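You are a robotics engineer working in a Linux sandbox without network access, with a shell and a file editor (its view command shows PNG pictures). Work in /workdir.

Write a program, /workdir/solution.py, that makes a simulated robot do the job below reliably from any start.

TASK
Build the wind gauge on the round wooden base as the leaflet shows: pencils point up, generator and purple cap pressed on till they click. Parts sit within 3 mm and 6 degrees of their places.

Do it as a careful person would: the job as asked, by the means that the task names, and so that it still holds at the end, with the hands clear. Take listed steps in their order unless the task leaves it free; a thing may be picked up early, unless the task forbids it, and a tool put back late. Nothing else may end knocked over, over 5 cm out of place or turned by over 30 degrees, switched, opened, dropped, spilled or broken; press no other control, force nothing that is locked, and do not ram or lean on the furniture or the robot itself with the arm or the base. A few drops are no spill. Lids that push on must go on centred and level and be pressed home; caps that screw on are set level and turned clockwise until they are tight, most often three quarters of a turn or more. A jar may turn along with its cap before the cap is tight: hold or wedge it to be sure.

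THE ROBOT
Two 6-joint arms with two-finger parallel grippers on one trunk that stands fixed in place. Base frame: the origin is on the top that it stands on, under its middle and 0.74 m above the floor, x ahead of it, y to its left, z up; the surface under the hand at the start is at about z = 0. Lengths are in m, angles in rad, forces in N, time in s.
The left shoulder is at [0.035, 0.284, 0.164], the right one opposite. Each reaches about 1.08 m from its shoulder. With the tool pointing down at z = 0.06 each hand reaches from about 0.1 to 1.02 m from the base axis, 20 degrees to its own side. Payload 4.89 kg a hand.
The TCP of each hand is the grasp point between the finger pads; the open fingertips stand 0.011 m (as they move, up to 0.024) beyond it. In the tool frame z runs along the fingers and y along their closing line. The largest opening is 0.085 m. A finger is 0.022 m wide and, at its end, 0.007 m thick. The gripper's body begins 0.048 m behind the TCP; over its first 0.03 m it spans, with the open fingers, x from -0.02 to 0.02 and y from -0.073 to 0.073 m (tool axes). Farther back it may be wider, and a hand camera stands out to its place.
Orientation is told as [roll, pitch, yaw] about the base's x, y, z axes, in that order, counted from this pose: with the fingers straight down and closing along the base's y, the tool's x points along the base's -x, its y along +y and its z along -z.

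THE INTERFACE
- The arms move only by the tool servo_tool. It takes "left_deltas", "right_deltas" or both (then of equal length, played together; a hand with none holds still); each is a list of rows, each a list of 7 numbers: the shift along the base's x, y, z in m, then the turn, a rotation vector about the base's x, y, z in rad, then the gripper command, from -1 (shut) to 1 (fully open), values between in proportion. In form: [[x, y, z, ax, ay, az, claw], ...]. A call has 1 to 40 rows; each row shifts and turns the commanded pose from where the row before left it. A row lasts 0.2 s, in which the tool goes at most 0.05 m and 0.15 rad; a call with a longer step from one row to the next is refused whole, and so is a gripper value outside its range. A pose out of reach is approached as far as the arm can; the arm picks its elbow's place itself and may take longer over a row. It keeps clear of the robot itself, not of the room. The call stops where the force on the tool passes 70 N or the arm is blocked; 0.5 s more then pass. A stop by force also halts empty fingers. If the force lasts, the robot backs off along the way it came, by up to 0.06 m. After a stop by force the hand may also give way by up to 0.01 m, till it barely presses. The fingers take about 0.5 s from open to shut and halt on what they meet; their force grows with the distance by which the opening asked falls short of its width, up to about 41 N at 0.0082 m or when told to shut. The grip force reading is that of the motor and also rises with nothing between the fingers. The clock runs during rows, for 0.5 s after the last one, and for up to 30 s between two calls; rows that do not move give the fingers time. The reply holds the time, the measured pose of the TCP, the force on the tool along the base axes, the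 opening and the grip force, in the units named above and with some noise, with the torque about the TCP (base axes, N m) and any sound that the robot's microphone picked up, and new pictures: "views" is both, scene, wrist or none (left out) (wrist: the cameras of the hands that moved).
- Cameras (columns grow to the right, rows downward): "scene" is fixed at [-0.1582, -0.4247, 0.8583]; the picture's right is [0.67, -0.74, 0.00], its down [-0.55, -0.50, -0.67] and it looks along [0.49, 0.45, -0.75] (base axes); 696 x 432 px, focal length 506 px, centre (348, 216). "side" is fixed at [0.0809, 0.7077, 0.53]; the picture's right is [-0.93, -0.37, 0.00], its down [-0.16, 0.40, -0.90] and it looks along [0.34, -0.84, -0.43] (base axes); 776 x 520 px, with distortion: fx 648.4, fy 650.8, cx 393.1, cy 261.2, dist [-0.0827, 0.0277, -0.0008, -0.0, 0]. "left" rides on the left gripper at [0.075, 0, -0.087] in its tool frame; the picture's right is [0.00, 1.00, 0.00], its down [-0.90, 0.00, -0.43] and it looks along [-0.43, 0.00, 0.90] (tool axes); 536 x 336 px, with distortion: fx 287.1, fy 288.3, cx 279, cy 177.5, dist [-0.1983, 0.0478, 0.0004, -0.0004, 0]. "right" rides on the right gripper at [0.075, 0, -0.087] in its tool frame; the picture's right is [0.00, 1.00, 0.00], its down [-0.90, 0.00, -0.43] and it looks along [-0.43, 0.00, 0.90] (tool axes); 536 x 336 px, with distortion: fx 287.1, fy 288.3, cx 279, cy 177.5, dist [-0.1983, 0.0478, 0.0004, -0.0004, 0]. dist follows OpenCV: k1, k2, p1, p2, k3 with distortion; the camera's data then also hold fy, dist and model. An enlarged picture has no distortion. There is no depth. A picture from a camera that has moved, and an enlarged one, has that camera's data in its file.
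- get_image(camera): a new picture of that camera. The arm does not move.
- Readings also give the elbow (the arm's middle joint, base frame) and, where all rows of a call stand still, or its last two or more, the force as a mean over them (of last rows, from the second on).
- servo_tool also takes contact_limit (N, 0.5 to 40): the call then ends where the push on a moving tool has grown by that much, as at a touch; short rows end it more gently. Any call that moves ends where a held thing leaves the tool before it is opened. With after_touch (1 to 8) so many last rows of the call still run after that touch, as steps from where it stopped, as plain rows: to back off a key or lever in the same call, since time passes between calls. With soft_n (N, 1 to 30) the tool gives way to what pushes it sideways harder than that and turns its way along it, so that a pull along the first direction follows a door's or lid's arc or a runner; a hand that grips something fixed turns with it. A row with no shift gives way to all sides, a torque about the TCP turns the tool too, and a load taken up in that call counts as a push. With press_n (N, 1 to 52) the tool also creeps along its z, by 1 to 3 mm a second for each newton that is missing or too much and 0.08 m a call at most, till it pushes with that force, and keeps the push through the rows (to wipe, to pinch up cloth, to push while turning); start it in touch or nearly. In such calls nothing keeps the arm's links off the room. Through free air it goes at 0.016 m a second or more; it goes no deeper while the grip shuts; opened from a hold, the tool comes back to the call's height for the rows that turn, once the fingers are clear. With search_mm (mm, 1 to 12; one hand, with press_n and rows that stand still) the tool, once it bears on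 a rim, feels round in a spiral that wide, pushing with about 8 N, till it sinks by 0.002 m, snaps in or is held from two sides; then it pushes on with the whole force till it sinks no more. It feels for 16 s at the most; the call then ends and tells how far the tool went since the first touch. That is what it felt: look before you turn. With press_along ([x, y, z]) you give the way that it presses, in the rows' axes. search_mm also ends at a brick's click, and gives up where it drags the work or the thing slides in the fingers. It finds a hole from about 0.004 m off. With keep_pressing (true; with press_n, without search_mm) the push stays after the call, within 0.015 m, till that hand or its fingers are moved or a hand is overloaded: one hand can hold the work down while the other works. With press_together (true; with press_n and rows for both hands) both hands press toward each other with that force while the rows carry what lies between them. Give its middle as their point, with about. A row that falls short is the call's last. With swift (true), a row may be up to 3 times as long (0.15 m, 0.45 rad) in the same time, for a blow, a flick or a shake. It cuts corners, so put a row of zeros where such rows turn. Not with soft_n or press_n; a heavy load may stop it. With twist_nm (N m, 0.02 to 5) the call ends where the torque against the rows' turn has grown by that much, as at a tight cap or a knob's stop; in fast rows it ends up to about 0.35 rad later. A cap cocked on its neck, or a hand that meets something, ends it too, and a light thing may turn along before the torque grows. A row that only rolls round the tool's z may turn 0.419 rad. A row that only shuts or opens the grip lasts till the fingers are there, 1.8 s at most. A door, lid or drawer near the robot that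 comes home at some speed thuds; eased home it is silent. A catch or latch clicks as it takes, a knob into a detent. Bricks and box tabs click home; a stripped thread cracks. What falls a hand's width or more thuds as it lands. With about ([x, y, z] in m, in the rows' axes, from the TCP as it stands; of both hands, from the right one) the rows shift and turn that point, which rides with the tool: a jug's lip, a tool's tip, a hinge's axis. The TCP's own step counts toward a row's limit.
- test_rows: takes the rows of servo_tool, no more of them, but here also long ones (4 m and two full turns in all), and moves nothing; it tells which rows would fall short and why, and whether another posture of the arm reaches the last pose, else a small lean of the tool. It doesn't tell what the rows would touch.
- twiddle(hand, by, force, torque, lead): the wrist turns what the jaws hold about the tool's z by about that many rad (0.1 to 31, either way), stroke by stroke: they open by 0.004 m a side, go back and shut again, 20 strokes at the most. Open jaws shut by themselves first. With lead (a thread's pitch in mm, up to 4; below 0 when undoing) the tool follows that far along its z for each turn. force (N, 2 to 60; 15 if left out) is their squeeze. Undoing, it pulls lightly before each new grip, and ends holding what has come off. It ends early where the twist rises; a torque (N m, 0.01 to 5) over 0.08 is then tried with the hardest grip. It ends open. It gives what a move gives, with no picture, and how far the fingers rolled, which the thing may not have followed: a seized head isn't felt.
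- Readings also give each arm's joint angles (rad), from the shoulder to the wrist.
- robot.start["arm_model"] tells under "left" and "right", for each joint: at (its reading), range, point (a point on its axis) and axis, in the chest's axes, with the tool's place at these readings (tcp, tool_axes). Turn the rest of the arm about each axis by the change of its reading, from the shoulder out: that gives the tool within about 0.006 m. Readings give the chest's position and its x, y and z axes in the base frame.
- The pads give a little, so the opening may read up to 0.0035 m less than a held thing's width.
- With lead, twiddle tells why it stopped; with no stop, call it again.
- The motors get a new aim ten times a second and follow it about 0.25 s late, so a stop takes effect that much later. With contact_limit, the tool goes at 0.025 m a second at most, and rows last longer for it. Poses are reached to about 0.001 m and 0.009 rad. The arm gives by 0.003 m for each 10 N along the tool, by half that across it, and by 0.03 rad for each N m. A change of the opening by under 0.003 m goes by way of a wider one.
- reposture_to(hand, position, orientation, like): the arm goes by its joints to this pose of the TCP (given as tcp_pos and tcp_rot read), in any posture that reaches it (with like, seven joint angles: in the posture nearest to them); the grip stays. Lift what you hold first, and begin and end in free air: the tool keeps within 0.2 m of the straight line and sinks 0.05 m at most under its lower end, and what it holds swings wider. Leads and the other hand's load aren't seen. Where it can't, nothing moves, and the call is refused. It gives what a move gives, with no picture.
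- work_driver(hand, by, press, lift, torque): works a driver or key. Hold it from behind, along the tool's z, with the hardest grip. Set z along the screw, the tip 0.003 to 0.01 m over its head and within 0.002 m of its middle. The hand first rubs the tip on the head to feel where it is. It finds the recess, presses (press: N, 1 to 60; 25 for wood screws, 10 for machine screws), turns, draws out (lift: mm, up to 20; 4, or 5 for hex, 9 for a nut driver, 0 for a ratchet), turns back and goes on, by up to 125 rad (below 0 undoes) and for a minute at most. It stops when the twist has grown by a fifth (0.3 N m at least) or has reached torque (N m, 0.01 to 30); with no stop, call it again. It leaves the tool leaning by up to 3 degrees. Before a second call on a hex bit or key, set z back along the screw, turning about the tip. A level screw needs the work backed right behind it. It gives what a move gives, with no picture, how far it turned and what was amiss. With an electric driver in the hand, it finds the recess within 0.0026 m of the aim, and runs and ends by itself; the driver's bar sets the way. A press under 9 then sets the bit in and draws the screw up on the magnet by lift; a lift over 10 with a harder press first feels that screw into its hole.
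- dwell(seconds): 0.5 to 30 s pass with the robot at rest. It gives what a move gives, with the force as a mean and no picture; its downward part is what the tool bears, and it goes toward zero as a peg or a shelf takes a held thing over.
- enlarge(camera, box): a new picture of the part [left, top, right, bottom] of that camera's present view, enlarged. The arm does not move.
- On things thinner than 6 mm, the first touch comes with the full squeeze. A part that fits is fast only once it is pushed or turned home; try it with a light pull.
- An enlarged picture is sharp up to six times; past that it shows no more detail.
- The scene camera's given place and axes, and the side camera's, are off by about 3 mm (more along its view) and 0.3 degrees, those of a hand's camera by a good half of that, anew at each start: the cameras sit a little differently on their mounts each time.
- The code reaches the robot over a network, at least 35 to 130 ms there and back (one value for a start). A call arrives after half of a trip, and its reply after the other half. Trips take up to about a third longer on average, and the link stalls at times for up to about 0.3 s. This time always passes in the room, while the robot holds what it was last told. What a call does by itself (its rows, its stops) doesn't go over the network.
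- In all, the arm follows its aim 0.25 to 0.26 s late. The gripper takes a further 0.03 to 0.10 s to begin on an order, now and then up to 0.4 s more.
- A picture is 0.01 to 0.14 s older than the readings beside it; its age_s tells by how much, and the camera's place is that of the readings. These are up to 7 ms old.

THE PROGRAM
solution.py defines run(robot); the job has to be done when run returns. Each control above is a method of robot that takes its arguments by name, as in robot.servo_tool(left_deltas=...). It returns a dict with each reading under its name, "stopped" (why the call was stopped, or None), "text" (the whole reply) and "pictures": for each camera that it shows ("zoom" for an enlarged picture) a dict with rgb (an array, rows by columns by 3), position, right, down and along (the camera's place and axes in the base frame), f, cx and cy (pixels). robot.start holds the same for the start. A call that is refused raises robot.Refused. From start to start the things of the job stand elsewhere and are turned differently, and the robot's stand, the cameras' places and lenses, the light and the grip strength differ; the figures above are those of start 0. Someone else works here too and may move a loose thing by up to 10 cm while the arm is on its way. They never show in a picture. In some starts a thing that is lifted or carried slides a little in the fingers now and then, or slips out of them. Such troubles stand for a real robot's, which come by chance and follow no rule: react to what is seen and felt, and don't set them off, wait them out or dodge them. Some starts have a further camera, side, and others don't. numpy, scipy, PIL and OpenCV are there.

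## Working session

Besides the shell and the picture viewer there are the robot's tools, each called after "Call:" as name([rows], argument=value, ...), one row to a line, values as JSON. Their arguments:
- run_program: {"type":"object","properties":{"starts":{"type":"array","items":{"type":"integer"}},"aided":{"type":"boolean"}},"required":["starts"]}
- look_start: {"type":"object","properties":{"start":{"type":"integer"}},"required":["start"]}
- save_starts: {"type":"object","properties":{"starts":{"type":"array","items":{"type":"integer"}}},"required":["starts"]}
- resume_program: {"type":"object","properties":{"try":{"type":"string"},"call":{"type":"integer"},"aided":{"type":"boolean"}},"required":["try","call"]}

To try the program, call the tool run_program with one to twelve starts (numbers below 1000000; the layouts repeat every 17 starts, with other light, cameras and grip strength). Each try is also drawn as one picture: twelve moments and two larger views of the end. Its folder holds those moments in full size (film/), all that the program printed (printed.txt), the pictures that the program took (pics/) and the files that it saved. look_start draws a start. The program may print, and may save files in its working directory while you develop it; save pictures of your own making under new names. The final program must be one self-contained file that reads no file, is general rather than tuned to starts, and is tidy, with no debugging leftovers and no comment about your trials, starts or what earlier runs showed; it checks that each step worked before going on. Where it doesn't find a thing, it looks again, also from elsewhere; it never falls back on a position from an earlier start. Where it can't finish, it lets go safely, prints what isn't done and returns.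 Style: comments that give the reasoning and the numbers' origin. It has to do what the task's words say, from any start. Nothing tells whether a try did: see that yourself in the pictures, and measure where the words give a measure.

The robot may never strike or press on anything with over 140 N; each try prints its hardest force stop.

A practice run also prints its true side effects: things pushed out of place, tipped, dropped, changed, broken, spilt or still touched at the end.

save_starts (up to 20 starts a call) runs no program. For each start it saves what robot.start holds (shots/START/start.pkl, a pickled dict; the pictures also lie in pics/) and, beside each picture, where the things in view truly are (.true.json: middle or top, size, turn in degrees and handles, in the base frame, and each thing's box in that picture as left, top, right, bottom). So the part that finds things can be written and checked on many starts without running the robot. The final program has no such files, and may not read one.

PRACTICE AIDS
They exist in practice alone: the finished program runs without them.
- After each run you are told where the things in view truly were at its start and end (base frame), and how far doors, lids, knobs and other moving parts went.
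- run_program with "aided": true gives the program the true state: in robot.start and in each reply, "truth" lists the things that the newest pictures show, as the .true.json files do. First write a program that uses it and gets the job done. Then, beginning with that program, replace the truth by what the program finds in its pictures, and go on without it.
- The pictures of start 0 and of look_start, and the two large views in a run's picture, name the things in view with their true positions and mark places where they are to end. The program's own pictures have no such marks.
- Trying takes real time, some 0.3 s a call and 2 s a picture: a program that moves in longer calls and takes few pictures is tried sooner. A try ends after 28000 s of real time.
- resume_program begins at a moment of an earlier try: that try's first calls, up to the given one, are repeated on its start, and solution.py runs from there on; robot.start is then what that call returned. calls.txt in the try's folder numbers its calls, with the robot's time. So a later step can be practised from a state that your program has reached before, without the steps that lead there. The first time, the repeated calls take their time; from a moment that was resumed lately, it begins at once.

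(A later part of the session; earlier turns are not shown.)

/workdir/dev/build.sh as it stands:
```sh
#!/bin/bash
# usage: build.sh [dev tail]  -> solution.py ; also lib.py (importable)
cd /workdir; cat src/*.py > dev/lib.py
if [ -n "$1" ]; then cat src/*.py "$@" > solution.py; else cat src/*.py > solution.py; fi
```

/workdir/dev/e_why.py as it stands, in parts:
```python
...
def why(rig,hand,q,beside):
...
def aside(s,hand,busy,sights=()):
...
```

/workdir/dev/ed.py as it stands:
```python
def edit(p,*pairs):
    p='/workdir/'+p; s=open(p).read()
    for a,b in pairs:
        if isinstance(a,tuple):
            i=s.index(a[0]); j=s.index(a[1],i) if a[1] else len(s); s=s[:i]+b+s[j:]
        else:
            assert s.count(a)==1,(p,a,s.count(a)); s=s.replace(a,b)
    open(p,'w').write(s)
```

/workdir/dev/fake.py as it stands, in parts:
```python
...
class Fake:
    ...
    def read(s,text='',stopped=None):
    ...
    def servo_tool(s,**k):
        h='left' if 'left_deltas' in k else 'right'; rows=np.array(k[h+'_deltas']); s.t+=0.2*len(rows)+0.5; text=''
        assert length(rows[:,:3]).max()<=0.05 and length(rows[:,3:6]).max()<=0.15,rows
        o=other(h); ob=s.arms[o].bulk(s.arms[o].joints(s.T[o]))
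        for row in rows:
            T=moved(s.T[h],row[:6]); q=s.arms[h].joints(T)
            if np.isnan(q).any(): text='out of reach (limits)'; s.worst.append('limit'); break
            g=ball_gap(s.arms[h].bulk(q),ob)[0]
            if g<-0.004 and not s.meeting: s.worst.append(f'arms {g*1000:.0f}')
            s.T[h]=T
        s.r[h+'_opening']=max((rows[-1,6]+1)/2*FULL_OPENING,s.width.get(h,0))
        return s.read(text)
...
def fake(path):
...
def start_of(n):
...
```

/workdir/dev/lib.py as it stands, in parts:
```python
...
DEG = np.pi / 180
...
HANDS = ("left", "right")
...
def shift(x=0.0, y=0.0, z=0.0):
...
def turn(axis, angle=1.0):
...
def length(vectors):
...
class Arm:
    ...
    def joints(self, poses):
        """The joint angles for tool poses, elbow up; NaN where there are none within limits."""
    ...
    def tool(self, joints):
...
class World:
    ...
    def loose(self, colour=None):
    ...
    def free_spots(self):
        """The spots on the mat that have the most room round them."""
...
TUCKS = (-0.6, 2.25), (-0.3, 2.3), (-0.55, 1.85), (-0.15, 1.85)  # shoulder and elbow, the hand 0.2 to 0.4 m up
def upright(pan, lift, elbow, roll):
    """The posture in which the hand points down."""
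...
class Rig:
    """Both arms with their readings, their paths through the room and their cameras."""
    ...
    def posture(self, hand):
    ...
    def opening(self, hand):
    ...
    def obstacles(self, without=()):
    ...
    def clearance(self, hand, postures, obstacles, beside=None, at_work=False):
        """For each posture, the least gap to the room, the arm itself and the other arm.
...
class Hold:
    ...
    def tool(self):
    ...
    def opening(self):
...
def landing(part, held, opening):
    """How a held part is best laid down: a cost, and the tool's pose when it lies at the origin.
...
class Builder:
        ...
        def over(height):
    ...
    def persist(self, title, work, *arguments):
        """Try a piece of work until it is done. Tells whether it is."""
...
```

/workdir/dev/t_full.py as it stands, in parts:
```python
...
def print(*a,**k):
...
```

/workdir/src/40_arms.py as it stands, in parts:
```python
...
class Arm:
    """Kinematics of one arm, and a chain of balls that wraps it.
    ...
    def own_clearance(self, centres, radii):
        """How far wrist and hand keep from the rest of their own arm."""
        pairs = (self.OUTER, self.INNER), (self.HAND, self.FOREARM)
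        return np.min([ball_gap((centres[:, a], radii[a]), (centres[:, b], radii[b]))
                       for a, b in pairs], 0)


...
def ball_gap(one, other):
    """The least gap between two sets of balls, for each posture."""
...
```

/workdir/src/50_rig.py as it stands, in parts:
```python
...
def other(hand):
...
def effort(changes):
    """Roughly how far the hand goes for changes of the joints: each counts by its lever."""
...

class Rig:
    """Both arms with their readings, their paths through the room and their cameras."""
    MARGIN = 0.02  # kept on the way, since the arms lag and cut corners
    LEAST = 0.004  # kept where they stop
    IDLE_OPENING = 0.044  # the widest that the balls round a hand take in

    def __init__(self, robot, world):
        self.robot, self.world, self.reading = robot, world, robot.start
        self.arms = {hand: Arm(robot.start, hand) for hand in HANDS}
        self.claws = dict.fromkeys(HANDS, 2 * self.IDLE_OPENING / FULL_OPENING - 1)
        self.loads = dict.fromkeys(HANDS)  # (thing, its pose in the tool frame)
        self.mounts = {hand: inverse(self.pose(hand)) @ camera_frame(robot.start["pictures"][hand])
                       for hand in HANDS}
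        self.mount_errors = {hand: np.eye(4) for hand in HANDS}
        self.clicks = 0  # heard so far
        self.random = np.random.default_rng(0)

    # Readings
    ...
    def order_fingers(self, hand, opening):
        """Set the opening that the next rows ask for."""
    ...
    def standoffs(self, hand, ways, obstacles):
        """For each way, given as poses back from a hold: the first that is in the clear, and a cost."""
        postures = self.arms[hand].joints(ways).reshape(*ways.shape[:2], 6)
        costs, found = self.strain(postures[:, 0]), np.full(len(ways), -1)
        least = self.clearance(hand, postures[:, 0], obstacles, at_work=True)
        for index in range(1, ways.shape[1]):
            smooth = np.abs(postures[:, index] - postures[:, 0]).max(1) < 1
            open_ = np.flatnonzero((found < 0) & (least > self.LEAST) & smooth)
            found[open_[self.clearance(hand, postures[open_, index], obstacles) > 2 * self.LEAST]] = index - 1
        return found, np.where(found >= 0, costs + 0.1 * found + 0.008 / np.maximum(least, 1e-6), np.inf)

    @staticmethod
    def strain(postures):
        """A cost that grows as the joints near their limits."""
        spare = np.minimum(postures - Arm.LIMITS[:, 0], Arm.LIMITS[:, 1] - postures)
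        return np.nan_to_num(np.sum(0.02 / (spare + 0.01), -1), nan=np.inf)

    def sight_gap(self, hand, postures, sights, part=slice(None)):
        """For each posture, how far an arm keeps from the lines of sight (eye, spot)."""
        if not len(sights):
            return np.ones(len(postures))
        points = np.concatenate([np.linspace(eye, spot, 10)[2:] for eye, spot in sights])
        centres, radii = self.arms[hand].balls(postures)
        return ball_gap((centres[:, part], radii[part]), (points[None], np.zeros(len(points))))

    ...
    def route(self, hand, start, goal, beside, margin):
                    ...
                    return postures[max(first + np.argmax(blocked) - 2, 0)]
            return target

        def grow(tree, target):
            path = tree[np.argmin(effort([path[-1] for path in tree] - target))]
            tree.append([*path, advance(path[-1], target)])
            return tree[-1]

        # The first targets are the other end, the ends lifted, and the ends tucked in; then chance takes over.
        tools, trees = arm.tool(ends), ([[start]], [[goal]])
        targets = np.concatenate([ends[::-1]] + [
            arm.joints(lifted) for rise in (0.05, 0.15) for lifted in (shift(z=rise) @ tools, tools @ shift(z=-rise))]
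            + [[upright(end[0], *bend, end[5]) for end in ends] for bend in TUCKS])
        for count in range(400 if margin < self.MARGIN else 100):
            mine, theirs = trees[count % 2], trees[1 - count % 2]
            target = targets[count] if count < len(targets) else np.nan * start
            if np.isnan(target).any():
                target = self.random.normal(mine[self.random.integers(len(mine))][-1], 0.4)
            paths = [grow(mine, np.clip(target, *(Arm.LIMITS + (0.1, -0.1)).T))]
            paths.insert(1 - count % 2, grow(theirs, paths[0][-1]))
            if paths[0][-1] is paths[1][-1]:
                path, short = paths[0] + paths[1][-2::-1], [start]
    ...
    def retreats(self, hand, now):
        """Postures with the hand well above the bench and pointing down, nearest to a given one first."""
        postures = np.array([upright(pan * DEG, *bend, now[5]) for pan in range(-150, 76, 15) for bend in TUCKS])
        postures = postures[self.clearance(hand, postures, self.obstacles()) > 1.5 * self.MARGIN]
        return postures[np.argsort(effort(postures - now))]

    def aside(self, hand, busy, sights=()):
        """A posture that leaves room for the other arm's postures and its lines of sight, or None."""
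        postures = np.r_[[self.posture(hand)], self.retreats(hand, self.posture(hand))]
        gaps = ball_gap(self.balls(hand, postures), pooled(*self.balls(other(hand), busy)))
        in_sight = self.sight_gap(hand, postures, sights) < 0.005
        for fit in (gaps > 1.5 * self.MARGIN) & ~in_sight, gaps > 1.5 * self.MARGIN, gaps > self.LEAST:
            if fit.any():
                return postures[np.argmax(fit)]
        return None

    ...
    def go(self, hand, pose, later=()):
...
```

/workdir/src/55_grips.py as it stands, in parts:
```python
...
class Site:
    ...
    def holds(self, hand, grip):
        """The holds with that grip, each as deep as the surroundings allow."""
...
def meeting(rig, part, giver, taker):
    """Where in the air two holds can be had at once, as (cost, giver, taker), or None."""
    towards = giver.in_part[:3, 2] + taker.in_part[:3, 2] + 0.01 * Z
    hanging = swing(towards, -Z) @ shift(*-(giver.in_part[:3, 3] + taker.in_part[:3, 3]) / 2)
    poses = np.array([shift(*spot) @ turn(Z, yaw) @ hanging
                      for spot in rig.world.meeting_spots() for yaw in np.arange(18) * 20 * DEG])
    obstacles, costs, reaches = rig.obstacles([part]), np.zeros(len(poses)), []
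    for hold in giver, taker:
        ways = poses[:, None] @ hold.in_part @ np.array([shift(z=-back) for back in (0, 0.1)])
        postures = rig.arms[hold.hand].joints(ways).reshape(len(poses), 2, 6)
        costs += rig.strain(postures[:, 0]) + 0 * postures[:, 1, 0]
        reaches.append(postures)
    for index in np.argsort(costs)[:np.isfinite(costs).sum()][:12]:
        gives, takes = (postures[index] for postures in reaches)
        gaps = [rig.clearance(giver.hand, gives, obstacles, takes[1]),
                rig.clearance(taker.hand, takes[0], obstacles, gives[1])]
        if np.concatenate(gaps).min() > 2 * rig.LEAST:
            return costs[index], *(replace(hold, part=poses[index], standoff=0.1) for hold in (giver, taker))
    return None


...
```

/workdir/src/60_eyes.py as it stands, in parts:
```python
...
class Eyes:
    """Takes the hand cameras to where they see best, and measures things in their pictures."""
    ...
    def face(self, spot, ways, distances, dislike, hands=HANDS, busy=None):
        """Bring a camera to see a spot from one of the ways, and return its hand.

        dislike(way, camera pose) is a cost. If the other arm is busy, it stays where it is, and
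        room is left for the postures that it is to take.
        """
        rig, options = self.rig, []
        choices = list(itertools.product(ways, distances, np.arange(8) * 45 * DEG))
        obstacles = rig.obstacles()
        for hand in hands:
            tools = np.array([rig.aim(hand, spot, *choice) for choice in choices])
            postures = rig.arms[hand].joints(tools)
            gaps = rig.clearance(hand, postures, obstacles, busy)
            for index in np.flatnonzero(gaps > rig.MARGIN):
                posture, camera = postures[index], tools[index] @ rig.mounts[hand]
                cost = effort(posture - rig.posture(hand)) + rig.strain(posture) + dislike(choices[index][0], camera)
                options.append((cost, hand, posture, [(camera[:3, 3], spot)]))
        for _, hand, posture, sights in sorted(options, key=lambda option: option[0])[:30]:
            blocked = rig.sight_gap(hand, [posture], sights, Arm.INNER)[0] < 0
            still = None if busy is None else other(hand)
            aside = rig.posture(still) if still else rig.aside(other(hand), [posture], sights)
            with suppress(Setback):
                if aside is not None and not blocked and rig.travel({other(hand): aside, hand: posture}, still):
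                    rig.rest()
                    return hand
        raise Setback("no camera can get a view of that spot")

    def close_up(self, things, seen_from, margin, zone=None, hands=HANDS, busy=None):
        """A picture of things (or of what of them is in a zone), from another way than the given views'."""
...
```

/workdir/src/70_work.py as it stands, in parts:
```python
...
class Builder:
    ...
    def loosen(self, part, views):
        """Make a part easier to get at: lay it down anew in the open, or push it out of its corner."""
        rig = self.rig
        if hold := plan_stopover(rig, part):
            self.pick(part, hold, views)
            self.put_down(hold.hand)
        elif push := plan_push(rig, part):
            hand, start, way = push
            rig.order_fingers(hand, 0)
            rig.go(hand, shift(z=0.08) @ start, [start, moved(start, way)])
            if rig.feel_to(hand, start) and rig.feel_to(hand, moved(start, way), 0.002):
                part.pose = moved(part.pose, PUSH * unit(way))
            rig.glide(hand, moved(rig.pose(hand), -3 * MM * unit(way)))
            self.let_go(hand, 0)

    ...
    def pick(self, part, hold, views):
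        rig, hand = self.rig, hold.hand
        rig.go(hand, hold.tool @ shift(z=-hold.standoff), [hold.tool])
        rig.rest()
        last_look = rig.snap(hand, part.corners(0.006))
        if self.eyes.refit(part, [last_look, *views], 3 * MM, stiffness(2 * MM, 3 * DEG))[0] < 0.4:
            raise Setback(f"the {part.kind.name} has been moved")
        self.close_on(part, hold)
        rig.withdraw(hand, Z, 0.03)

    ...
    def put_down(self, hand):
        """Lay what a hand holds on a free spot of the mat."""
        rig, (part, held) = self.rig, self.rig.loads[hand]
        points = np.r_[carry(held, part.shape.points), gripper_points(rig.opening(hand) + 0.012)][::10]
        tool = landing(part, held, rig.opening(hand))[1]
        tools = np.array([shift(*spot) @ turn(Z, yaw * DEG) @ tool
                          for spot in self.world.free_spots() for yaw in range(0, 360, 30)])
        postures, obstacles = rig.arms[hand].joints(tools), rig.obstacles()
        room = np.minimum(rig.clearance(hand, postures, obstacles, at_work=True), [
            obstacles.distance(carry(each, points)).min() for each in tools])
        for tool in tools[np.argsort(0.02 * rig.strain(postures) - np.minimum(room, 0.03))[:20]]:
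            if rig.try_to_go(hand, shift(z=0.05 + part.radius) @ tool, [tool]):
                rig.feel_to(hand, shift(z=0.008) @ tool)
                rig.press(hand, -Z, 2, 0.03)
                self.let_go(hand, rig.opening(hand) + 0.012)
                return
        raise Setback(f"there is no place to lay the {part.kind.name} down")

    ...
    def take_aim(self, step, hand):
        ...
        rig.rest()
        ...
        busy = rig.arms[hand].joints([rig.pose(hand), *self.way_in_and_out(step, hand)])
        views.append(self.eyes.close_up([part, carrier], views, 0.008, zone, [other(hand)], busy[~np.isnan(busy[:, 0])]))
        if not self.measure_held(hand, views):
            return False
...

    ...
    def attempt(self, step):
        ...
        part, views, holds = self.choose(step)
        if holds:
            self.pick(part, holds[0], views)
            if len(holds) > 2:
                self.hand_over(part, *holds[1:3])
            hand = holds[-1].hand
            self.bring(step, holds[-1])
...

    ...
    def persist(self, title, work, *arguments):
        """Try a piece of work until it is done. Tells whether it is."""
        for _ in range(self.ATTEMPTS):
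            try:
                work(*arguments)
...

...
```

```bash
cd /workdir; cat > dev/e_r1.py <<'E'
from fake import *
exec(open('dev/e_why.py').read().split("b=start_of(n)")[1].split('_r=Rig.route')[0])
for n in 18,32:
  b=start_of(n); rig=b.rig; w=b.world
  for h in HANDS:
    print(n,h)
    for bend in TUCKS:
        qs=np.array([upright(pan*DEG,*bend,0) for pan in range(-150,76,15)])
        print(bend,np.int32(rig.clearance(h,qs,rig.obstacles())*1000),rig.arms[h].tool(qs[10])[0,:3,3])
print(why(rig,'right',upright(0,*TUCKS[0],0),np.array([-0.52,-0.22,2.44,2.,1.7,-0.5])))
b=start_of(18); rig=b.rig
for pan in -30,0,30: print(why(rig,'right',upright(pan*DEG,*TUCKS[0],0),np.array([-0.52,-0.22,2.44,2.,1.7,-0.5])))
print(rig.aside('right',np.array([[-0.52,-0.22,2.44,2.,1.7,-0.5]])))
E
dev/py dev/e_r1.py
```

```text
18 left
(-0.6, 2.25) [ 41  43  54  80  63  56  52  38  44  87 105 105 105 105  70  52] [0.31 0.29 0.24]
(-0.3, 2.3) [66 55 56 69 74 56 52 69 80 52 36 88 90 85 18 -6] [0.39 0.29 0.16]
(-0.55, 1.85) [37 38 49 74 65 56 36  5 -7  0 24 67 94 94 90 67] [0.32 0.29 0.39]
(-0.15, 1.85) [ 94  89  78  78  76  56  34  34  34  34  34  34  39  65 105   1] [0.49 0.29 0.29]
18 right
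(-0.6, 2.25) [-172 -167 -171 -159 -175 -161  -99  -74  -45  -10   27  -31  -90 -140 -180 -206] [ 0.31 -0.29  0.24]
(-0.3, 2.3) [-169 -173 -178 -176 -187 -183 -164 -130  -85  -31   27   -1  -32  -59  -81  -95] [ 0.39 -0.29  0.16]
(-0.55, 1.85) [-174 -171 -176 -164 -170 -159 -104  -77  -47  -11   24  -26  -81 -128 -164 -188] [ 0.32 -0.29  0.39]
(-0.15, 1.85) [-163 -188 -195 -177 -180 -181 -188 -197 -132  -55    0   14   -1  -16  -27  -35] [ 0.49 -0.29  0.29]
32 left
(-0.6, 2.25) [ 41  43  54  58  58  58  63  39  44  87 105 105 105 105  70  52] [0.31 0.29 0.24]
(-0.3, 2.3) [ 65  55  56  58  58  58  63  74  76  77  97 102  52  61  19  -6] [0.39 0.29 0.16]
(-0.55, 1.85) [36 38 49 58 58 58 35  4 -7  0 24 67 94 94 90 67] [0.32 0.29 0.39]
(-0.15, 1.85) [ 77  63  58  58  58  58  -7 -14  25  34  34  34  38  65 105   1] [0.49 0.29 0.29]
32 right
(-0.6, 2.25) [ 41  30  16  19  44  81  71  39  44  87 105 105 105 105  69  44] [ 0.31 -0.29  0.24]
(-0.3, 2.3) [ 16 -23 -53 -57 -35  11  44  44  49 103  97  95  92  94  19  -6] [ 0.39 -0.29  0.16]
(-0.55, 1.85) [36 29 12 14 39 83 35  4 -7  0 24 67 94 94 85 61] [ 0.32 -0.29  0.39]
(-0.15, 1.85) [ -30  -90 -134 -149 -130  -79  -13   34   34   34   34   34   38   65  105    1] [ 0.49 -0.29  0.29]
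q[ 0.   -0.6   2.25  1.65  1.57  0.  ] room 106 w3/box3 own 107 other 369 elb/elb
q[-0.52 -0.6   2.25  1.65  1.57  0.  ] room -45 w1/box7 own 107 other 237 elb/elb
q[ 0.   -0.6   2.25  1.65  1.57  0.  ] room 28 w1/box7 own 107 other 369 elb/elb
q[ 0.52 -0.6   2.25  1.65  1.57  0.  ] room -90 elb/box7 own 107 other 305 w3/elb
[0.62 0.45 1.31 1.28 1.31 1.39]
```

```bash
cd /workdir; cat > /tmp/ed1.py <<'E'
from ed import edit
edit('src/50_rig.py',
(('TUCKS =','class Rig:'),''),
(('        # The first targets are','        for count in range(400'),'''        # The first targets are the other end and the ends lifted; then chance takes over.
        tools, trees = arm.tool(ends), ([[start]], [[goal]])
        targets = np.concatenate([ends[::-1]] + [arm.joints(lifted) for rise in (0.04, 0.1, 0.18)
                                                 for lifted in (shift(z=rise) @ tools, tools @ shift(z=-rise))])
'''),
(('        postures = np.array([upright(','    def aside('),
'''        bends = (-0.6, 1.85), (-0.6, 2.25), (-0.3, 1.85), (-0.3, 2.25), (0, 1.6), (0, 1.95), (0.3, 1.3), (0.3, 1.6)
        postures = np.array([(pan * DEG, lift, elbow, lift + elbow, np.pi / 2, now[5])
                             for pan in range(-120, 76, 15) for lift, elbow in bends])
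        gaps = self.clearance(hand, postures, self.obstacles())
        order = np.argsort(effort(postures - now) - 5 * np.minimum(gaps, 0.06))
        return postures[order[gaps[order] > self.MARGIN]]

'''))
E
dev/py /tmp/ed1.py; dev/build.sh; dev/fk 18 22 27 28
```

```text
== 18
sleeve 2 ['limit']
scoop 4: the hands cannot meet
  calls 432 sim 992 cpu 57
== 22
hub ['limit']
scoop 4: the scoop had to be moved to get a grip on it
  calls 427 sim 990 cpu 71
== 27
sleeve 1: the left arm fell short of its goal: out of reach
sleeve 1 ['limit']
scoop 3 ['limit']
scoop 4: there is no clear way for the left hand
scoop 4: there is no clear way for the left hand
scoop 4: there is no clear way for the left hand
  calls 434 sim 1054 cpu 79
scoop 3: there is no place to lay the scoop down
scoop 3: there is no place to lay the scoop down
free: there is no place to lay the scoop down
free: there is no place to lay the scoop down
free: there is no place to lay the scoop down
scoop 4: there is no place to lay the scoop down
scoop 4: there is no place to lay the scoop down
scoop 4: there is no place to lay the scoop down
free: there is no place to lay the scoop down
free: there is no place to lay the scoop down
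free: there is no place to lay the scoop down
  calls 308 sim 687 cpu 57
```

```bash
cd /workdir; head -5 /tmp/fk_28.txt; (timeout 280 dev/py dev/e_why.py 18 'scoop 4' 1 2>&1 | cut -c1-130 | head -17 > /tmp/f1.txt &); timeout 280 dev/py dev/e_why.py 27 'scoop 4' 1 2>&1 | cut -c1-130 | head -17; sleep 5; cat /tmp/f1.txt
```

```text
== 28
pencil 3: the left arm fell short of its goal: out of reach
pencil 3 ['limit']
scoop 1: there is no place to lay the scoop down
scoop 1: there is no place to lay the scoop down
sleeve 1: the left arm fell short of its goal: out of reach
no aside right [ 1.28  0.58  1.52  1.6   1.89 -1.24]
scoop 4: there is no clear way for the left hand
TRAVEL failed ho attempt
  route left 0.02 3 0.0s
  route right 0.02 None 0.0s
     from q[0.52 0.3  1.6  1.9  1.57 1.93] room 57 hand/box13 own 114 other 74 hand/load
     to   q[ 0.29  0.61  1.2   0.95  1.27 -1.47] room -19 w3/box6 own 108 other 61 hand/load
     beside [1.   0.39 2.22 3.26 2.22 0.04]
  route right 0.02 None 0.0s
     from q[0.52 0.3  1.6  1.9  1.57 1.93] room 57 hand/box13 own 114 other 118 upp/w3
     to   q[ 0.29  0.61  1.2   0.95  1.27 -1.47] room -19 w3/box6 own 108 other 87 upp/w3
     beside [ 1.11  0.1   2.16  2.4   1.67 -0.05]
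  route right 0.02 None 0.0s
     from q[0.52 0.3  1.6  1.9  1.57 1.93] room 57 hand/box13 own 114 other 118 upp/w3
     to   q[ 0.29  0.61  1.2   0.95  1.27 -1.47] room -19 w3/box6 own 108 other 87 upp/w3
     beside [ 1.11  0.1   2.16  2.4   1.67 -0.05]
  route left 0.02 3 0.0s
  route right 0.02 None 0.0s
     from q[0.52 0.3  1.6  1.9  1.57 1.93] room 57 hand/box13 own 114 other 74 hand/load
```

```bash
cd /workdir; cat > /tmp/ed1.py <<'E'
from ed import edit
edit('src/40_arms.py',
('''        """How far wrist and hand keep from the rest of their own arm."""
''','''        """How far wrist and hand keep from the rest of their own arm, and from over its base."""
'''),
('''        return np.min([ball_gap((centres[:, a], radii[a]), (centres[:, b], radii[b]))
                       for a, b in pairs], 0)''',
'''        # Within SIDE of the first axis, the arm would have to flip over.
        out = length((centres[:, -len(self.HAND_BALLS)] - self.base)[:, :2]) - self.SIDE - 0.03
        return np.min([out] + [ball_gap((centres[:, a], radii[a]), (centres[:, b], radii[b])) for a, b in pairs], 0)'''))
edit('src/55_grips.py',
('rig.clearance(taker.hand, takes[0], obstacles, gives[1])','rig.clearance(taker.hand, takes, obstacles, gives[1])'),
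('rig.strain(postures[:, 0]) + 0','rig.strain(hold.hand, postures[:, 0]) + 0'))
edit('src/50_rig.py',
('costs, found = self.strain(postures[:, 0])','costs, found = self.strain(hand, postures[:, 0])'),
(('    @staticmethod\n    def strain','    def sight_gap'),
'''    def strain(self, hand, postures):
        """A cost that grows as the joints near their limits, or a posture that has been tried already."""
        spare = np.minimum(postures - Arm.LIMITS[:, 0], Arm.LIMITS[:, 1] - postures)
        alike = sum(np.exp(-(effort(postures - tried) / 0.25) ** 2) for tried in self.tried[hand])
        return np.nan_to_num(np.sum(0.02 / (spare + 0.01), -1) + 1.5 * alike, nan=np.inf)

    def mark_tried(self, hand, pose):
        self.tried[hand].append(self.arms[hand].joints(pose)[0])

'''),
('''        self.clicks = 0  # heard so far
''','''        self.clicks = 0  # heard so far
        self.tried = {hand: [] for hand in HANDS}  # the postures planned for the present step so far
'''))
edit('src/60_eyes.py',
('rig.strain(posture) + dislike','rig.strain(hand, posture) + dislike'))
edit('src/70_work.py',
('0.02 * rig.strain(postures)','0.02 * rig.strain(hand, postures)'),
('''        if holds:
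            self.pick(part, holds[0], views)
''','''        if holds:
            self.pick(part, holds[0], views)
            for hold in holds[1:]:
                self.rig.mark_tried(hold.hand, hold.tool)
'''),
('''        rig.go(hand, hold.tool @ shift(z=-hold.standoff), [hold.tool])
''','''        rig.mark_tried(hand, hold.tool)
        rig.go(hand, hold.tool @ shift(z=-hold.standoff), [hold.tool])
'''),
('''            rig.order_fingers(hand, 0)
''','''            rig.mark_tried(hand, start)
            rig.order_fingers(hand, 0)
'''),
('''        for _ in range(self.ATTEMPTS):
''','''        self.rig.tried = {hand: [] for hand in HANDS}
        for _ in range(self.ATTEMPTS):
'''),
('''        views.append(self.eyes.close_up([part, carrier], views, 0.008, zone, [other(hand)], busy[~np.isnan(busy[:, 0])]))
''','''        with suppress(Setback):  # one view is less sure, but the part is lowered gently
            views.append(self.eyes.close_up([part, carrier], views, 0.008, zone, [other(hand)], busy[~np.isnan(busy[:, 0])]))
'''))
edit('dev/fake.py',("s.worst.append('limit')","s.worst.append(f'limit {h} {s.arms[h].joints(s.T[h])[0]} {[sys._getframe(i).f_code.co_name for i in (2,3,4)]}')"))
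E
dev/py /tmp/ed1.py; dev/build.sh; cat >> dev/fake.py <<'E'
_cu=Eyes.close_up
def cu(s,things,*a):
    try: return _cu(s,things,*a)
    except Setback:
        if len(things)>1: print('  (no second view)')
        raise
Eyes.close_up=cu
E
sed -i 's/cut -c1-120/cut -c1-160/' dev/fk; dev/fk 18 22 27 28
```

```text
== 18
  calls 411 sim 931 cpu 64
== 22
scoop 4: the scoop had to be moved to get a grip on it
  calls 426 sim 992 cpu 78
== 27
  (no second view)
scoop 4: there is no clear way for the left hand
scoop 4: there is no clear way for the left hand
scoop 4: the scoop had to be moved to get a grip on it
  calls 422 sim 1011 cpu 111
scoop 3: there is no place to lay the scoop down
scoop 3: there is no place to lay the scoop down
free: there is no place to lay the scoop down
free: there is no place to lay the scoop down
free: there is no place to lay the scoop down
scoop 4: there is no place to lay the scoop down
scoop 4: there is no place to lay the scoop down
scoop 4: there is no place to lay the scoop down
free: there is no place to lay the scoop down
free: there is no place to lay the scoop down
free: there is no place to lay the scoop down
  calls 310 sim 691 cpu 66
```

```bash
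cd /workdir; cat > dev/e_r1.py <<'E'
from fake import *
exec(open('dev/e_why.py').read().split("b=start_of(n)")[1].split('_r=Rig.route')[0])
b=start_of(28); rig=b.rig; w=b.world; Builder.ATTEMPTS=1
for st in b.steps[:9]:
    p=w.loose(st.colour)[0]; p.pose,p.loose,st.part=st.seat,False,p
b.persist('s',b.attempt,b.steps[9]); print(w.foot,w.free_spots()-w.foot)
for hand in HANDS:
  if rig.loads[hand]:
    part,held=rig.loads[hand]; print(hand,why(rig,hand,rig.posture(hand),rig.posture(other(hand))))
    tool = landing(part, held, rig.opening(hand))[1]; print(tool)
    tools = np.array([shift(*spot) @ turn(Z, yaw * DEG) @ tool for spot in w.free_spots() for yaw in range(0, 360, 30)])
    print(np.int32(rig.clearance(hand,rig.arms[hand].joints(tools),rig.obstacles(),at_work=True)*1000).reshape(15,12))
E
dev/py dev/e_r1.py
```

```text
s: there is no place to lay the scoop down
[0.29 0.21 0.  ] [[ 0.09  0.26  0.01]
 [-0.09  0.26  0.01]
 [-0.03  0.26  0.01]
 [ 0.06  0.26  0.01]
 [ 0.03  0.26  0.01]
 [ 0.    0.26  0.01]
 [-0.06  0.26  0.01]
 [ 0.09  0.22  0.01]
 [ 0.09  0.28  0.01]
 [ 0.03  0.28  0.01]
 [-0.06  0.28  0.01]
 [ 0.    0.28  0.01]
 [-0.03  0.28  0.01]
 [-0.09  0.28  0.01]
 [ 0.06  0.28  0.01]]
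right q[ 1.1   0.2   2.03  2.07  1.64 -0.47] room 21 hand/box0 own 96 other 45 w1/hand
[[-0.99  0.   -0.1  -0.03]
 [ 0.    1.    0.    0.  ]
 [ 0.1   0.   -0.99  0.03]
 [ 0.    0.    0.    1.  ]]
[[-1000 -1000 -1000 -1000 -1000 -1000 -1000 -1000 -1000 -1000 -1000 -1000]
 [  -59   -64   -39   -37   -36   -36   -37   -38   -40   -41   -42   -42]
 [  -17   -16   -14   -13   -12   -12   -13   -14   -16   -18   -18   -18]
 [-1000 -1000 -1000 -1000 -1000 -1000 -1000 -1000 -1000 -1000 -1000 -1000]
 [-1000 -1000 -1000 -1000 -1000 -1000 -1000 -1000 -1000 -1000 -1000 -1000]
 [   -6    -4    -3    -1     0     0    -2 -1000 -1000 -1000 -1000 -1000]
 [  -37   -34   -26   -25   -24   -24   -24   -26   -28   -29   -30   -30]
 [   38    39    41    42    43    42    41 -1000 -1000 -1000 -1000    37]
 [-1000 -1000 -1000 -1000 -1000 -1000 -1000 -1000 -1000 -1000 -1000 -1000]
 [-1000 -1000 -1000 -1000 -1000 -1000 -1000 -1000 -1000 -1000 -1000 -1000]
 [-1000 -1000 -1000 -1000 -1000 -1000 -1000 -1000 -1000 -1000 -1000 -1000]
 [-1000 -1000 -1000 -1000 -1000 -1000 -1000 -1000 -1000 -1000 -1000 -1000]
 [-1000 -1000 -1000 -1000 -1000 -1000 -1000 -1000 -1000 -1000 -1000 -1000]
 [-1000 -1000 -1000 -1000 -1000 -1000 -1000 -1000 -1000 -1000 -1000 -1000]
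 [-1000 -1000 -1000 -1000 -1000 -1000 -1000 -1000 -1000 -1000 -1000 -1000]]
```

```bash
cd /workdir; cat dev/e_grips.py; python dev/e_grips.py 023 scoop 2>&1 | cut -c1-170 | awk '!s[$0]++' | head -70
```

```text
from ld import *
import re
pat=sys.argv[1]; kindname=sys.argv[2]
for f in sorted(glob.glob(f'runs/{pat}*/log.txt')):
    L=open(f).read().split('\n'); d=os.path.dirname(f); plan=None
    for i,l in enumerate(L):
        if l.startswith(' plan'): plan=L[i+1].strip() if 'inf' not in l else 'stopover'
        if l==' > pick':
            seg=[]
            for m in L[i+1:]:
                if m.startswith('=====') or m==' > pick' or m==' > inspect': break
                seg.append(m)
            fit=[re.search(r'fit\S+',m).group(0) for m in seg if m.startswith('   fit')]
            if not fit or kindname not in fit[0]: continue
            pose=load(f'{d}/{fit[0]}.pkl')[2]
            ops=[(m.split()[2],re.search(r'op([\d.]+)',m).group(1),re.search(r'F\[.*, (\S+)\]',m).group(1)) for m in seg if re.match(r'   #.* c-1.00 ',m)]
            sb=[m[14:50] for m in seg if 'SETBACK' in m]
            print(d[-2:],fit[0][3:7],'mouth%+.1f'%pose[2,1],'z%2.0f'%(carry(pose,SCOOP.shape.middle)[2]*1000),re.sub(r' az\S+| so\S+','',plan)[:62].replace('  ',' '),' '.join(o[1] for o in ops[:3]),'Fz',ops[0][2] if ops else '',sb[:1] or '')
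18 511_ mouth+1.0 z19 right w34 lean38 tip[51.93 -1.55 -1.32] gap4 c0.6+1.8 33.9 33.9 33.9 Fz 0.05 
18 556_ mouth+0.9 z19 left w34 lean38 tip[50.93 3.18 -2.15] gap4 c0.6+2.3 32.7 32.7 32.7 Fz 0.59 
18 599_ mouth+1.0 z23 left w34 lean20 tip[52.22 -4.26 0. ] gap4 c0.3+1.9 33.7 33.7 33.7 Fz 0.19 ['hands cannot meet']
18 623_ mouth+1.0 z19 left w34 lean20 tip[51.02 -4.06 0.9 ] gap4 c0.3+1.7 31.6 31.6 31.6 Fz 0.17 
18 698_ mouth+1.0 z 6 right w34 lean9 tip[55.74 -4.05 -1.88] gap4 c0.3+2.1 33.6 33.6 33.6 Fz 0.31 ['right arm fell short of its goal: ou']
18 726_ mouth+1.0 z19 right w34 lean6 tip[52.15 -4.86 0.49] gap4 c0.2+1.8 31.6 31.6 31.6 Fz -0.07 
19 473_ mouth+1.0 z18 right w14 lean11 tip[-5.6 -0.46 0. ] gap4 c0.2+2.0 13.5 13.5 13.5 Fz 0.51 
19 526_ mouth+0.9 z15 left w34 lean43 tip[48.47 1.33 -4.22] gap4 c0.6+1.9 33.6 33.6 33.6 Fz 0.3 
19 569_ mouth+1.0 z19 left w34 lean20 tip[51.02 -4.06 0.9 ] gap4 c0.3+1.7 31.5 31.5 31.5 Fz 0.12 
19 621_ mouth+1.0 z10 right w14 lean11 tip[-5.45 -1.63 0. ] gap4 c0.2+2.1 13.7 13.7 13.7 Fz 0.47 
21 532_ mouth+1.0 z 6 right w34 lean36 tip[51.4 -2.24 -1.76] gap4 c0.6+1.7 33.5 33.5 0.0 Fz -0.23 ['scoop slipped out of the right hand']
21 572_ mouth-1.0 z 9 right w34 lean13 tip[59.49 -1.21 -5.03] gap2 c1.7+3.7 28.9 Fz 5.77 ['fingers did not close on the scoop a']
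21 590_ mouth-1.0 z 9 right w34 lean2 tip[59.63 0.76 -5.14] gap4 c0.2+4.6 31.1 0.0 Fz 1.95 ['scoop slipped out of the right hand']
21 611_ mouth-1.0 z 8 right w34 lean1 tip[59.63 1.13 -5.14] gap4 c0.2+4.3 30.4 27.7 0.0 Fz 2.33 ['scoop slipped out of the right hand']
21 691_ mouth-1.0 z 9 right w34 lean2 tip[59.63 0.95 -5.14] gap4 c0.2+4.4 27.1 Fz 6.99 ['fingers did not close on the scoop a']
21 709_ mouth-1.0 z 9 right w34 lean2 tip[56.56 0.65 -2.57] gap4 c0.2+4.4 30.8 23.8 23.8 Fz 2.09 ['scoop does not show in the fingers']
22 461_ mouth+1.0 z19 left w34 lean20 tip[56.6 -2.65 -1.13] gap4 c0.3+2.3 31.7 31.7 31.7 Fz 0.05 
22 516_ mouth+0.9 z14 left w34 lean44 tip[48.54 6.  -4.17] gap4 c1.0+2.5 33.5 33.5 33.0 Fz -0.06 
22 568_ mouth+1.0 z18 left w34 lean20 tip[51.02 -4.06 0.9 ] gap4 c0.3+1.7 31.6 31.6 31.6 Fz -0.07 
22 654_ mouth+0.6 z22 left w34 lean35 tip[50.93 7.8 -2.16] gap2 c2.0+5.3 28.2 Fz 5.47 ['fingers did not close on the scoop a']
22 671_ mouth+0.9 z24 right w14 lean33 tip[-4.89 -3.37 0. ] gap4 c0.5+2.3 13.8 13.8 13.8 Fz -0.06 
23 492_ mouth+1.0 z19 left w34 lean39 tip[48.53 -0.33 -4.17] gap4 c0.8+1.8 33.4 33.4 33.4 Fz -0.01 
23 570_ mouth+1.0 z11 left w14 lean10 tip[-9.6 -0.83 0. ] gap4 c0.2+3.2 0.3 Fz -0.12 ['fingers did not close on the scoop a']
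23 595_ mouth+1.0 z18 left w34 lean38 tip[51.74 -1.8 -1.48] gap4 c0.8+1.7 33.7 33.7 33.7 Fz 0.31 
25 474_ mouth+1.0 z18 right w34 lean5 tip[52.06 -4.86 0. ] gap4 c0.2+1.8 33.7 33.7 33.7 Fz -0.19 ['right arm fell short of its goal: ou']
25 500_ mouth+1.0 z18 left w34 lean52 tip[48.75 1.54 -3.98] gap4 c0.9+1.9 33.7 33.7 33.7 Fz 0.16 
25 541_ mouth+0.1 z33 left w4 lean17 tip[23.03 0.  0.59] gap4 c0.2+0.2 4.1 4.1 4.1 Fz 0.27 
25 582_ mouth+1.0 z18 left w34 lean20 tip[51.02 -4.06 0.9 ] gap4 c0.3+1.7 31.0 31.0 31.0 Fz -0.03 
25 636_ mouth+1.0 z 6 left w34 lean20 tip[51.02 -4.06 0.9 ] gap4 c0.3+1.7 31.3 31.3 31.3 Fz 0.26 ['right arm fell short of its goal: st']
25 663_ mouth+1.0 z18 left w34 lean20 tip[51.02 -4.06 0.9 ] gap4 c0.3+1.7 31.5 31.5 31.5 Fz 0.55 ['scoop does not go in']
25 786_ mouth+0.4 z22 right w4 lean26 tip[23.03 0.  0.59] gap4 c0.3+0.2 4.0 4.0 4.0 Fz 0.96 
27 515_ mouth+1.0 z19 left w34 lean21 tip[51.02 -4.06 0.9 ] gap4 c0.3+1.7 31.5 31.5 31.5 Fz 0.62 
27 571_ mouth+1.0 z19 left w14 lean10 tip[-5.6 -0.68 0. ] gap4 c0.3+1.9 13.5 13.5 13.5 Fz 0.47 
27 643_ mouth+1.0 z 7 left w34 lean35 tip[53.85 -4.78 -0.13] gap4 c0.6+1.9 31.7 31.7 31.7 Fz 0.01 ['hands cannot meet']
27 667_ mouth+1.0 z19 left w34 lean20 tip[51.02 -4.06 0.9 ] gap4 c0.4+1.7 31.7 31.7 31.7 Fz -0.07 
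28 483_ mouth+1.0 z19 right w34 lean6 tip[52.15 -4.86 0.49] gap4 c0.2+1.8 31.6 31.6 31.6 Fz 0.23 
28 536_ mouth+1.0 z19 left w34 lean52 tip[49.67 2.23 -3.22] gap4 c1.0+1.9 33.5 33.5 33.5 Fz 0.07 
28 576_ mouth+1.0 z18 left w34 lean20 tip[51.02 -4.06 0.9 ] gap4 c0.4+1.7 31.6 31.6 31.6 Fz 0.12 
28 632_ mouth+1.0 z10 left w14 lean3 tip[-9.6 -3.38 0. ] gap4 c0.2+1.8 13.4 13.4 13.4 Fz 0.18 ['amera can get a view of that spot']
28 677_ mouth+0.4 z22 right w4 lean24 tip[23.03 0.  0.59] gap4 c0.4+0.2 4.2 4.2 4.2 Fz 0.37 
29 460_ mouth+1.0 z10 left w14 lean3 tip[-9.6 -3.42 0. ] gap4 c0.3+1.8 0.2 Fz 0.0 ['fingers did not close on the scoop a']
29 510_ mouth+1.0 z 7 right w34 lean51 tip[46.94 4.79 -5.5 ] gap4 c0.9+2.4 33.7 33.7 33.7 Fz 0.06 
29 554_ mouth+1.0 z18 right w34 lean10 tip[45.98 -5.5  2.74] gap4 c0.4+2.9 31.9 31.9 31.9 Fz 0.22 
29 609_ mouth+1.0 z18 left w34 lean21 tip[51.02 -4.06 0.9 ] gap4 c0.3+1.7 31.6 31.6 31.0 Fz 0.02 ['fingers met something on the way to ']
29 644_ mouth+1.0 z19 left w34 lean38 tip[51.89 -1.6 -1.35] gap4 c0.6+1.7 33.3 33.3 33.3 Fz -0.15 
29 696_ mouth+1.0 z 6 left w34 lean37 tip[51.56 -2.03 -1.63] gap4 c0.7+1.7 33.5 33.5 33.5 Fz 0.11 ['amera can get a view of that spot']
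29 730_ mouth+1.0 z19 left w34 lean37 tip[51.39 -2.25 -1.77] gap4 c0.5+1.7 33.4 33.4 33.4 Fz 0.09 ['amera can get a view of that spot']
29 761_ mouth+1.0 z19 left w34 lean38 tip[51.75 -1.78 -1.47] gap4 c0.5+1.7 33.6 33.6 33.6 Fz -0.1 ['amera can get a view of that spot']
29 791_ mouth+1.0 z19 left w34 lean37 tip[51.57 -2.02 -1.62] gap4 c0.5+1.7 33.6 33.6 33.6 Fz 0.19 ['amera can get a view of that spot']
29 822_ mouth+1.0 z19 left w34 lean52 tip[48.47 1.33 -4.22] gap4 c0.9+1.9 33.6 33.6 33.6 Fz 0.02 ['amera can get a view of that spot']
29 852_ mouth+1.0 z19 left w34 lean52 tip[48.47 1.33 -4.22] gap4 c0.9+1.9 33.6 33.6 33.6 Fz -0.08 ['amera can get a view of that spot']
29 884_ mouth+1.0 z19 left w34 lean52 tip[48.47 1.33 -4.22] gap4 c0.9+1.9 33.5 33.5 33.5 Fz -0.08 ['amera can get a view of that spot']
29 915_ mouth+1.0 z18 left w34 lean52 tip[48.47 1.33 -4.22] gap4 c0.9+1.9 33.6 33.6 33.6 Fz -0.17 ['amera can get a view of that spot']
29 945_ mouth+1.0 z19 left w34 lean53 tip[48.47 1.33 -4.22] gap4 c0.9+1.9 33.7 33.7 33.7 Fz 0.12 ['amera can get a view of that spot']
30 474_ mouth+1.0 z19 left w34 lean9 tip[55.36 -5.9 -1.56] gap4 c0.2+2.0 33.7 33.7 32.4 Fz -0.24 
30 524_ mouth+1.0 z 7 left w34 lean23 tip[49.52 -0.5 -3.34] gap4 c0.6+1.9 33.5 33.5 33.5 Fz 0.09 
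30 567_ mouth+1.0 z18 left w34 lean20 tip[51.02 -4.06 0.9 ] gap4 c0.3+1.7 31.5 31.5 31.5 Fz 0.06 
30 618_ mouth-1.0 z 9 left w14 lean2 tip[-9.6  3.45 0. ] gap4 c0.3+1.8 14.1 0.0 Fz -0.1 ['scoop slipped out of the left hand']
30 637_ mouth-0.9 z12 left w14 lean29 tip[-4.77 -4.16 -0. ] gap2 c2.1+3.4 0.0 Fz 0.07 ['fingers did not close on the scoop a']
30 673_ mouth-1.0 z 9 left w14 lean2 tip[-5.6 -1.88 -0. ] gap4 c0.2+3.9 0.0 Fz 0.56 ['fingers did not close on the scoop a']
32 707_ mouth+1.0 z19 right w34 lean53 tip[48.47 1.33 -4.22] gap4 c1.1+1.9 33.7 33.7 33.7 Fz 0.08 
32 752_ mouth+1.0 z19 left w34 lean20 tip[51.02 -4.06 0.9 ] gap4 c0.4+1.7 31.7 31.7 31.7 Fz 0.15 
32 805_ mouth+0.9 z 8 left w34 lean18 tip[55.52 -5.14 -1.69] gap4 c0.4+2.0 33.5 33.5 33.5 Fz 0.51 
33 493_ mouth+1.0 z18 left w34 lean53 tip[48.96 1.7 -3.81] gap4 c1.0+1.9 33.8 33.8 33.8 Fz -0.06 
33 535_ mouth+1.0 z18 left w34 lean38 tip[48.53 -0.33 -4.17] gap4 c0.6+1.8 33.5 33.5 32.8 Fz -0.11 
33 595_ mouth+1.0 z 6 left w14 lean10 tip[-5.6 -0.06 0. ] gap4 c0.2+2.1 13.6 13.6 13.6 Fz 0.06 
33 648_ mouth+1.0 z18 right w34 lean20 tip[51.02 -4.06 0.9 ] gap4 c0.3+1.7 31.6 31.6 31.6 Fz 0.0 ['hands cannot meet']
33 675_ mouth+1.0 z19 left w34 lean38 tip[51.45 -2.18 -1.72] gap4 c0.7+1.7 33.3 33.3 33.3 Fz 0.18 ['amera can get a view of that spot']
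33 706_ mouth+1.0 z18 left w34 lean38 tip[52.12 -1.3 -1.15] gap4 c0.6+1.8 33.7 33.7 32.5 Fz 0.0 ['amera can get a view of that spot']
33 738_ mouth+1.0 z18 left w34 lean38 tip[51.91 -1.57 -1.33] gap4 c0.6+1.8 33.4 33.4 33.4 Fz 0.07 ['amera can get a view of that spot']
```

```bash
cd /workdir; dev/lg 023_30 610 720 2>&1 | grep -v TEXT | cut -c1-150 | head -70; ls runs/023_start30/fit6[137]*jpg
```

```text
   rec782_230_white at[ 262.58 -201.49   13.97] tilt89 ev70 like[0.57] err8.6 t2.2
   rec787_231_white at[ 247.99 -211.38   34.01] tilt73 ev-14 like[0.34 0.31] err22.6 t6.9
  SETBACK the scoop is not where it was seen
   rec792_232_white at[ 271.73 -192.19   10.54] tilt110 ev55 like[0.56] err4.0 t2.1
   rec792_233_metal at[ 262.48 -187.06   31.72] tilt153 ev30 like[0.63] err178.0 t0.7
   rec792_234_black at[ 283.54 -179.7    10.46] tilt105 ev18 like[0.78] err211.5 t0.5
   rec796_235_white at[ 294.06 -203.59   31.65] tilt95 ev43 like[0.47] err36.1 t2.7
  SETBACK the scoop is not where it was seen
   rec800_236_white at[ 267.86 -193.53    9.56] tilt99 ev84 like[0.67] err1.2 t3.1
   rec800_237_metal at[ 254.45 -184.75   22.86] tilt145 ev33 like[0.65] err185.7 t1.3
   rec800_238_black at[ 247.26 -179.82   10.02] tilt117 ev2 like[0.05] err197.6 t0.7
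   rec804_239_white at[ 267.3  -192.79    8.27] tilt90 ev149 like[0.85] err0.8 t1.2
   rec809_240_white at[ 267.41 -192.74    8.89] tilt89 ev250 like[0.79 0.76] err0.5 t10.6
 plan inf 1.7s
  SETBACK the scoop had to be moved to get a grip on it
runs/023_start30/fit618_153_scoop.jpg
runs/023_start30/fit637_159_scoop.jpg
runs/023_start30/fit673_164_scoop.jpg
```

```bash
cd /workdir; grep -n "SETBACK\|^=====\| plan\|> loosen" runs/023_start30/log.txt | tail -32 | cut -c1-100; python dev/pics.py 600 023_30/fit618_153:0 023_30/fit637_159:0 023_30/fit673_164:0 023_30/fit618_153:1 023_30/fit637_159:1 023_30/fit673_164:1
```

```text
410:  SETBACK the generator has been moved
421: plan 0.6 0.9s
453:===== hub call 420 pics 133 real 1333 in calls 992
463: plan 0.5 0.9s
497:===== scoop 1 call 461 pics 144 real 1454 in calls 1093
507: plan 7.0 3.0s
551:===== scoop 2 call 510 pics 157 real 1595 in calls 1207
561: plan 7.6 2.1s
598:===== scoop 3 call 554 pics 168 real 1720 in calls 1299
606: plan 6.7 4.7s
654:===== scoop 4 call 605 pics 181 real 1887 in calls 1428
663: plan 7.6 2.1s
678:  SETBACK the scoop slipped out of the left hand
691: plan 14.4 1.4s
707:  SETBACK the fingers did not close on the scoop as planned
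716: plan inf 4.9s
717: > loosen
726:  SETBACK the scoop had to be moved to get a grip on it
736: plan 13.3 4.1s
755:  SETBACK the fingers did not close on the scoop as planned
763: plan inf 6.4s
764: > loosen
772:  SETBACK the scoop had to be moved to get a grip on it
778:  SETBACK the scoop is not where it was seen
862: plan inf 3.7s
863: > loosen
872:  SETBACK the scoop had to be moved to get a grip on it
883:  SETBACK the scoop is not where it was seen
896:  SETBACK the scoop is not where it was seen
911: plan inf 1.7s
912: > loosen
921:  SETBACK the scoop had to be moved to get a grip on it
```

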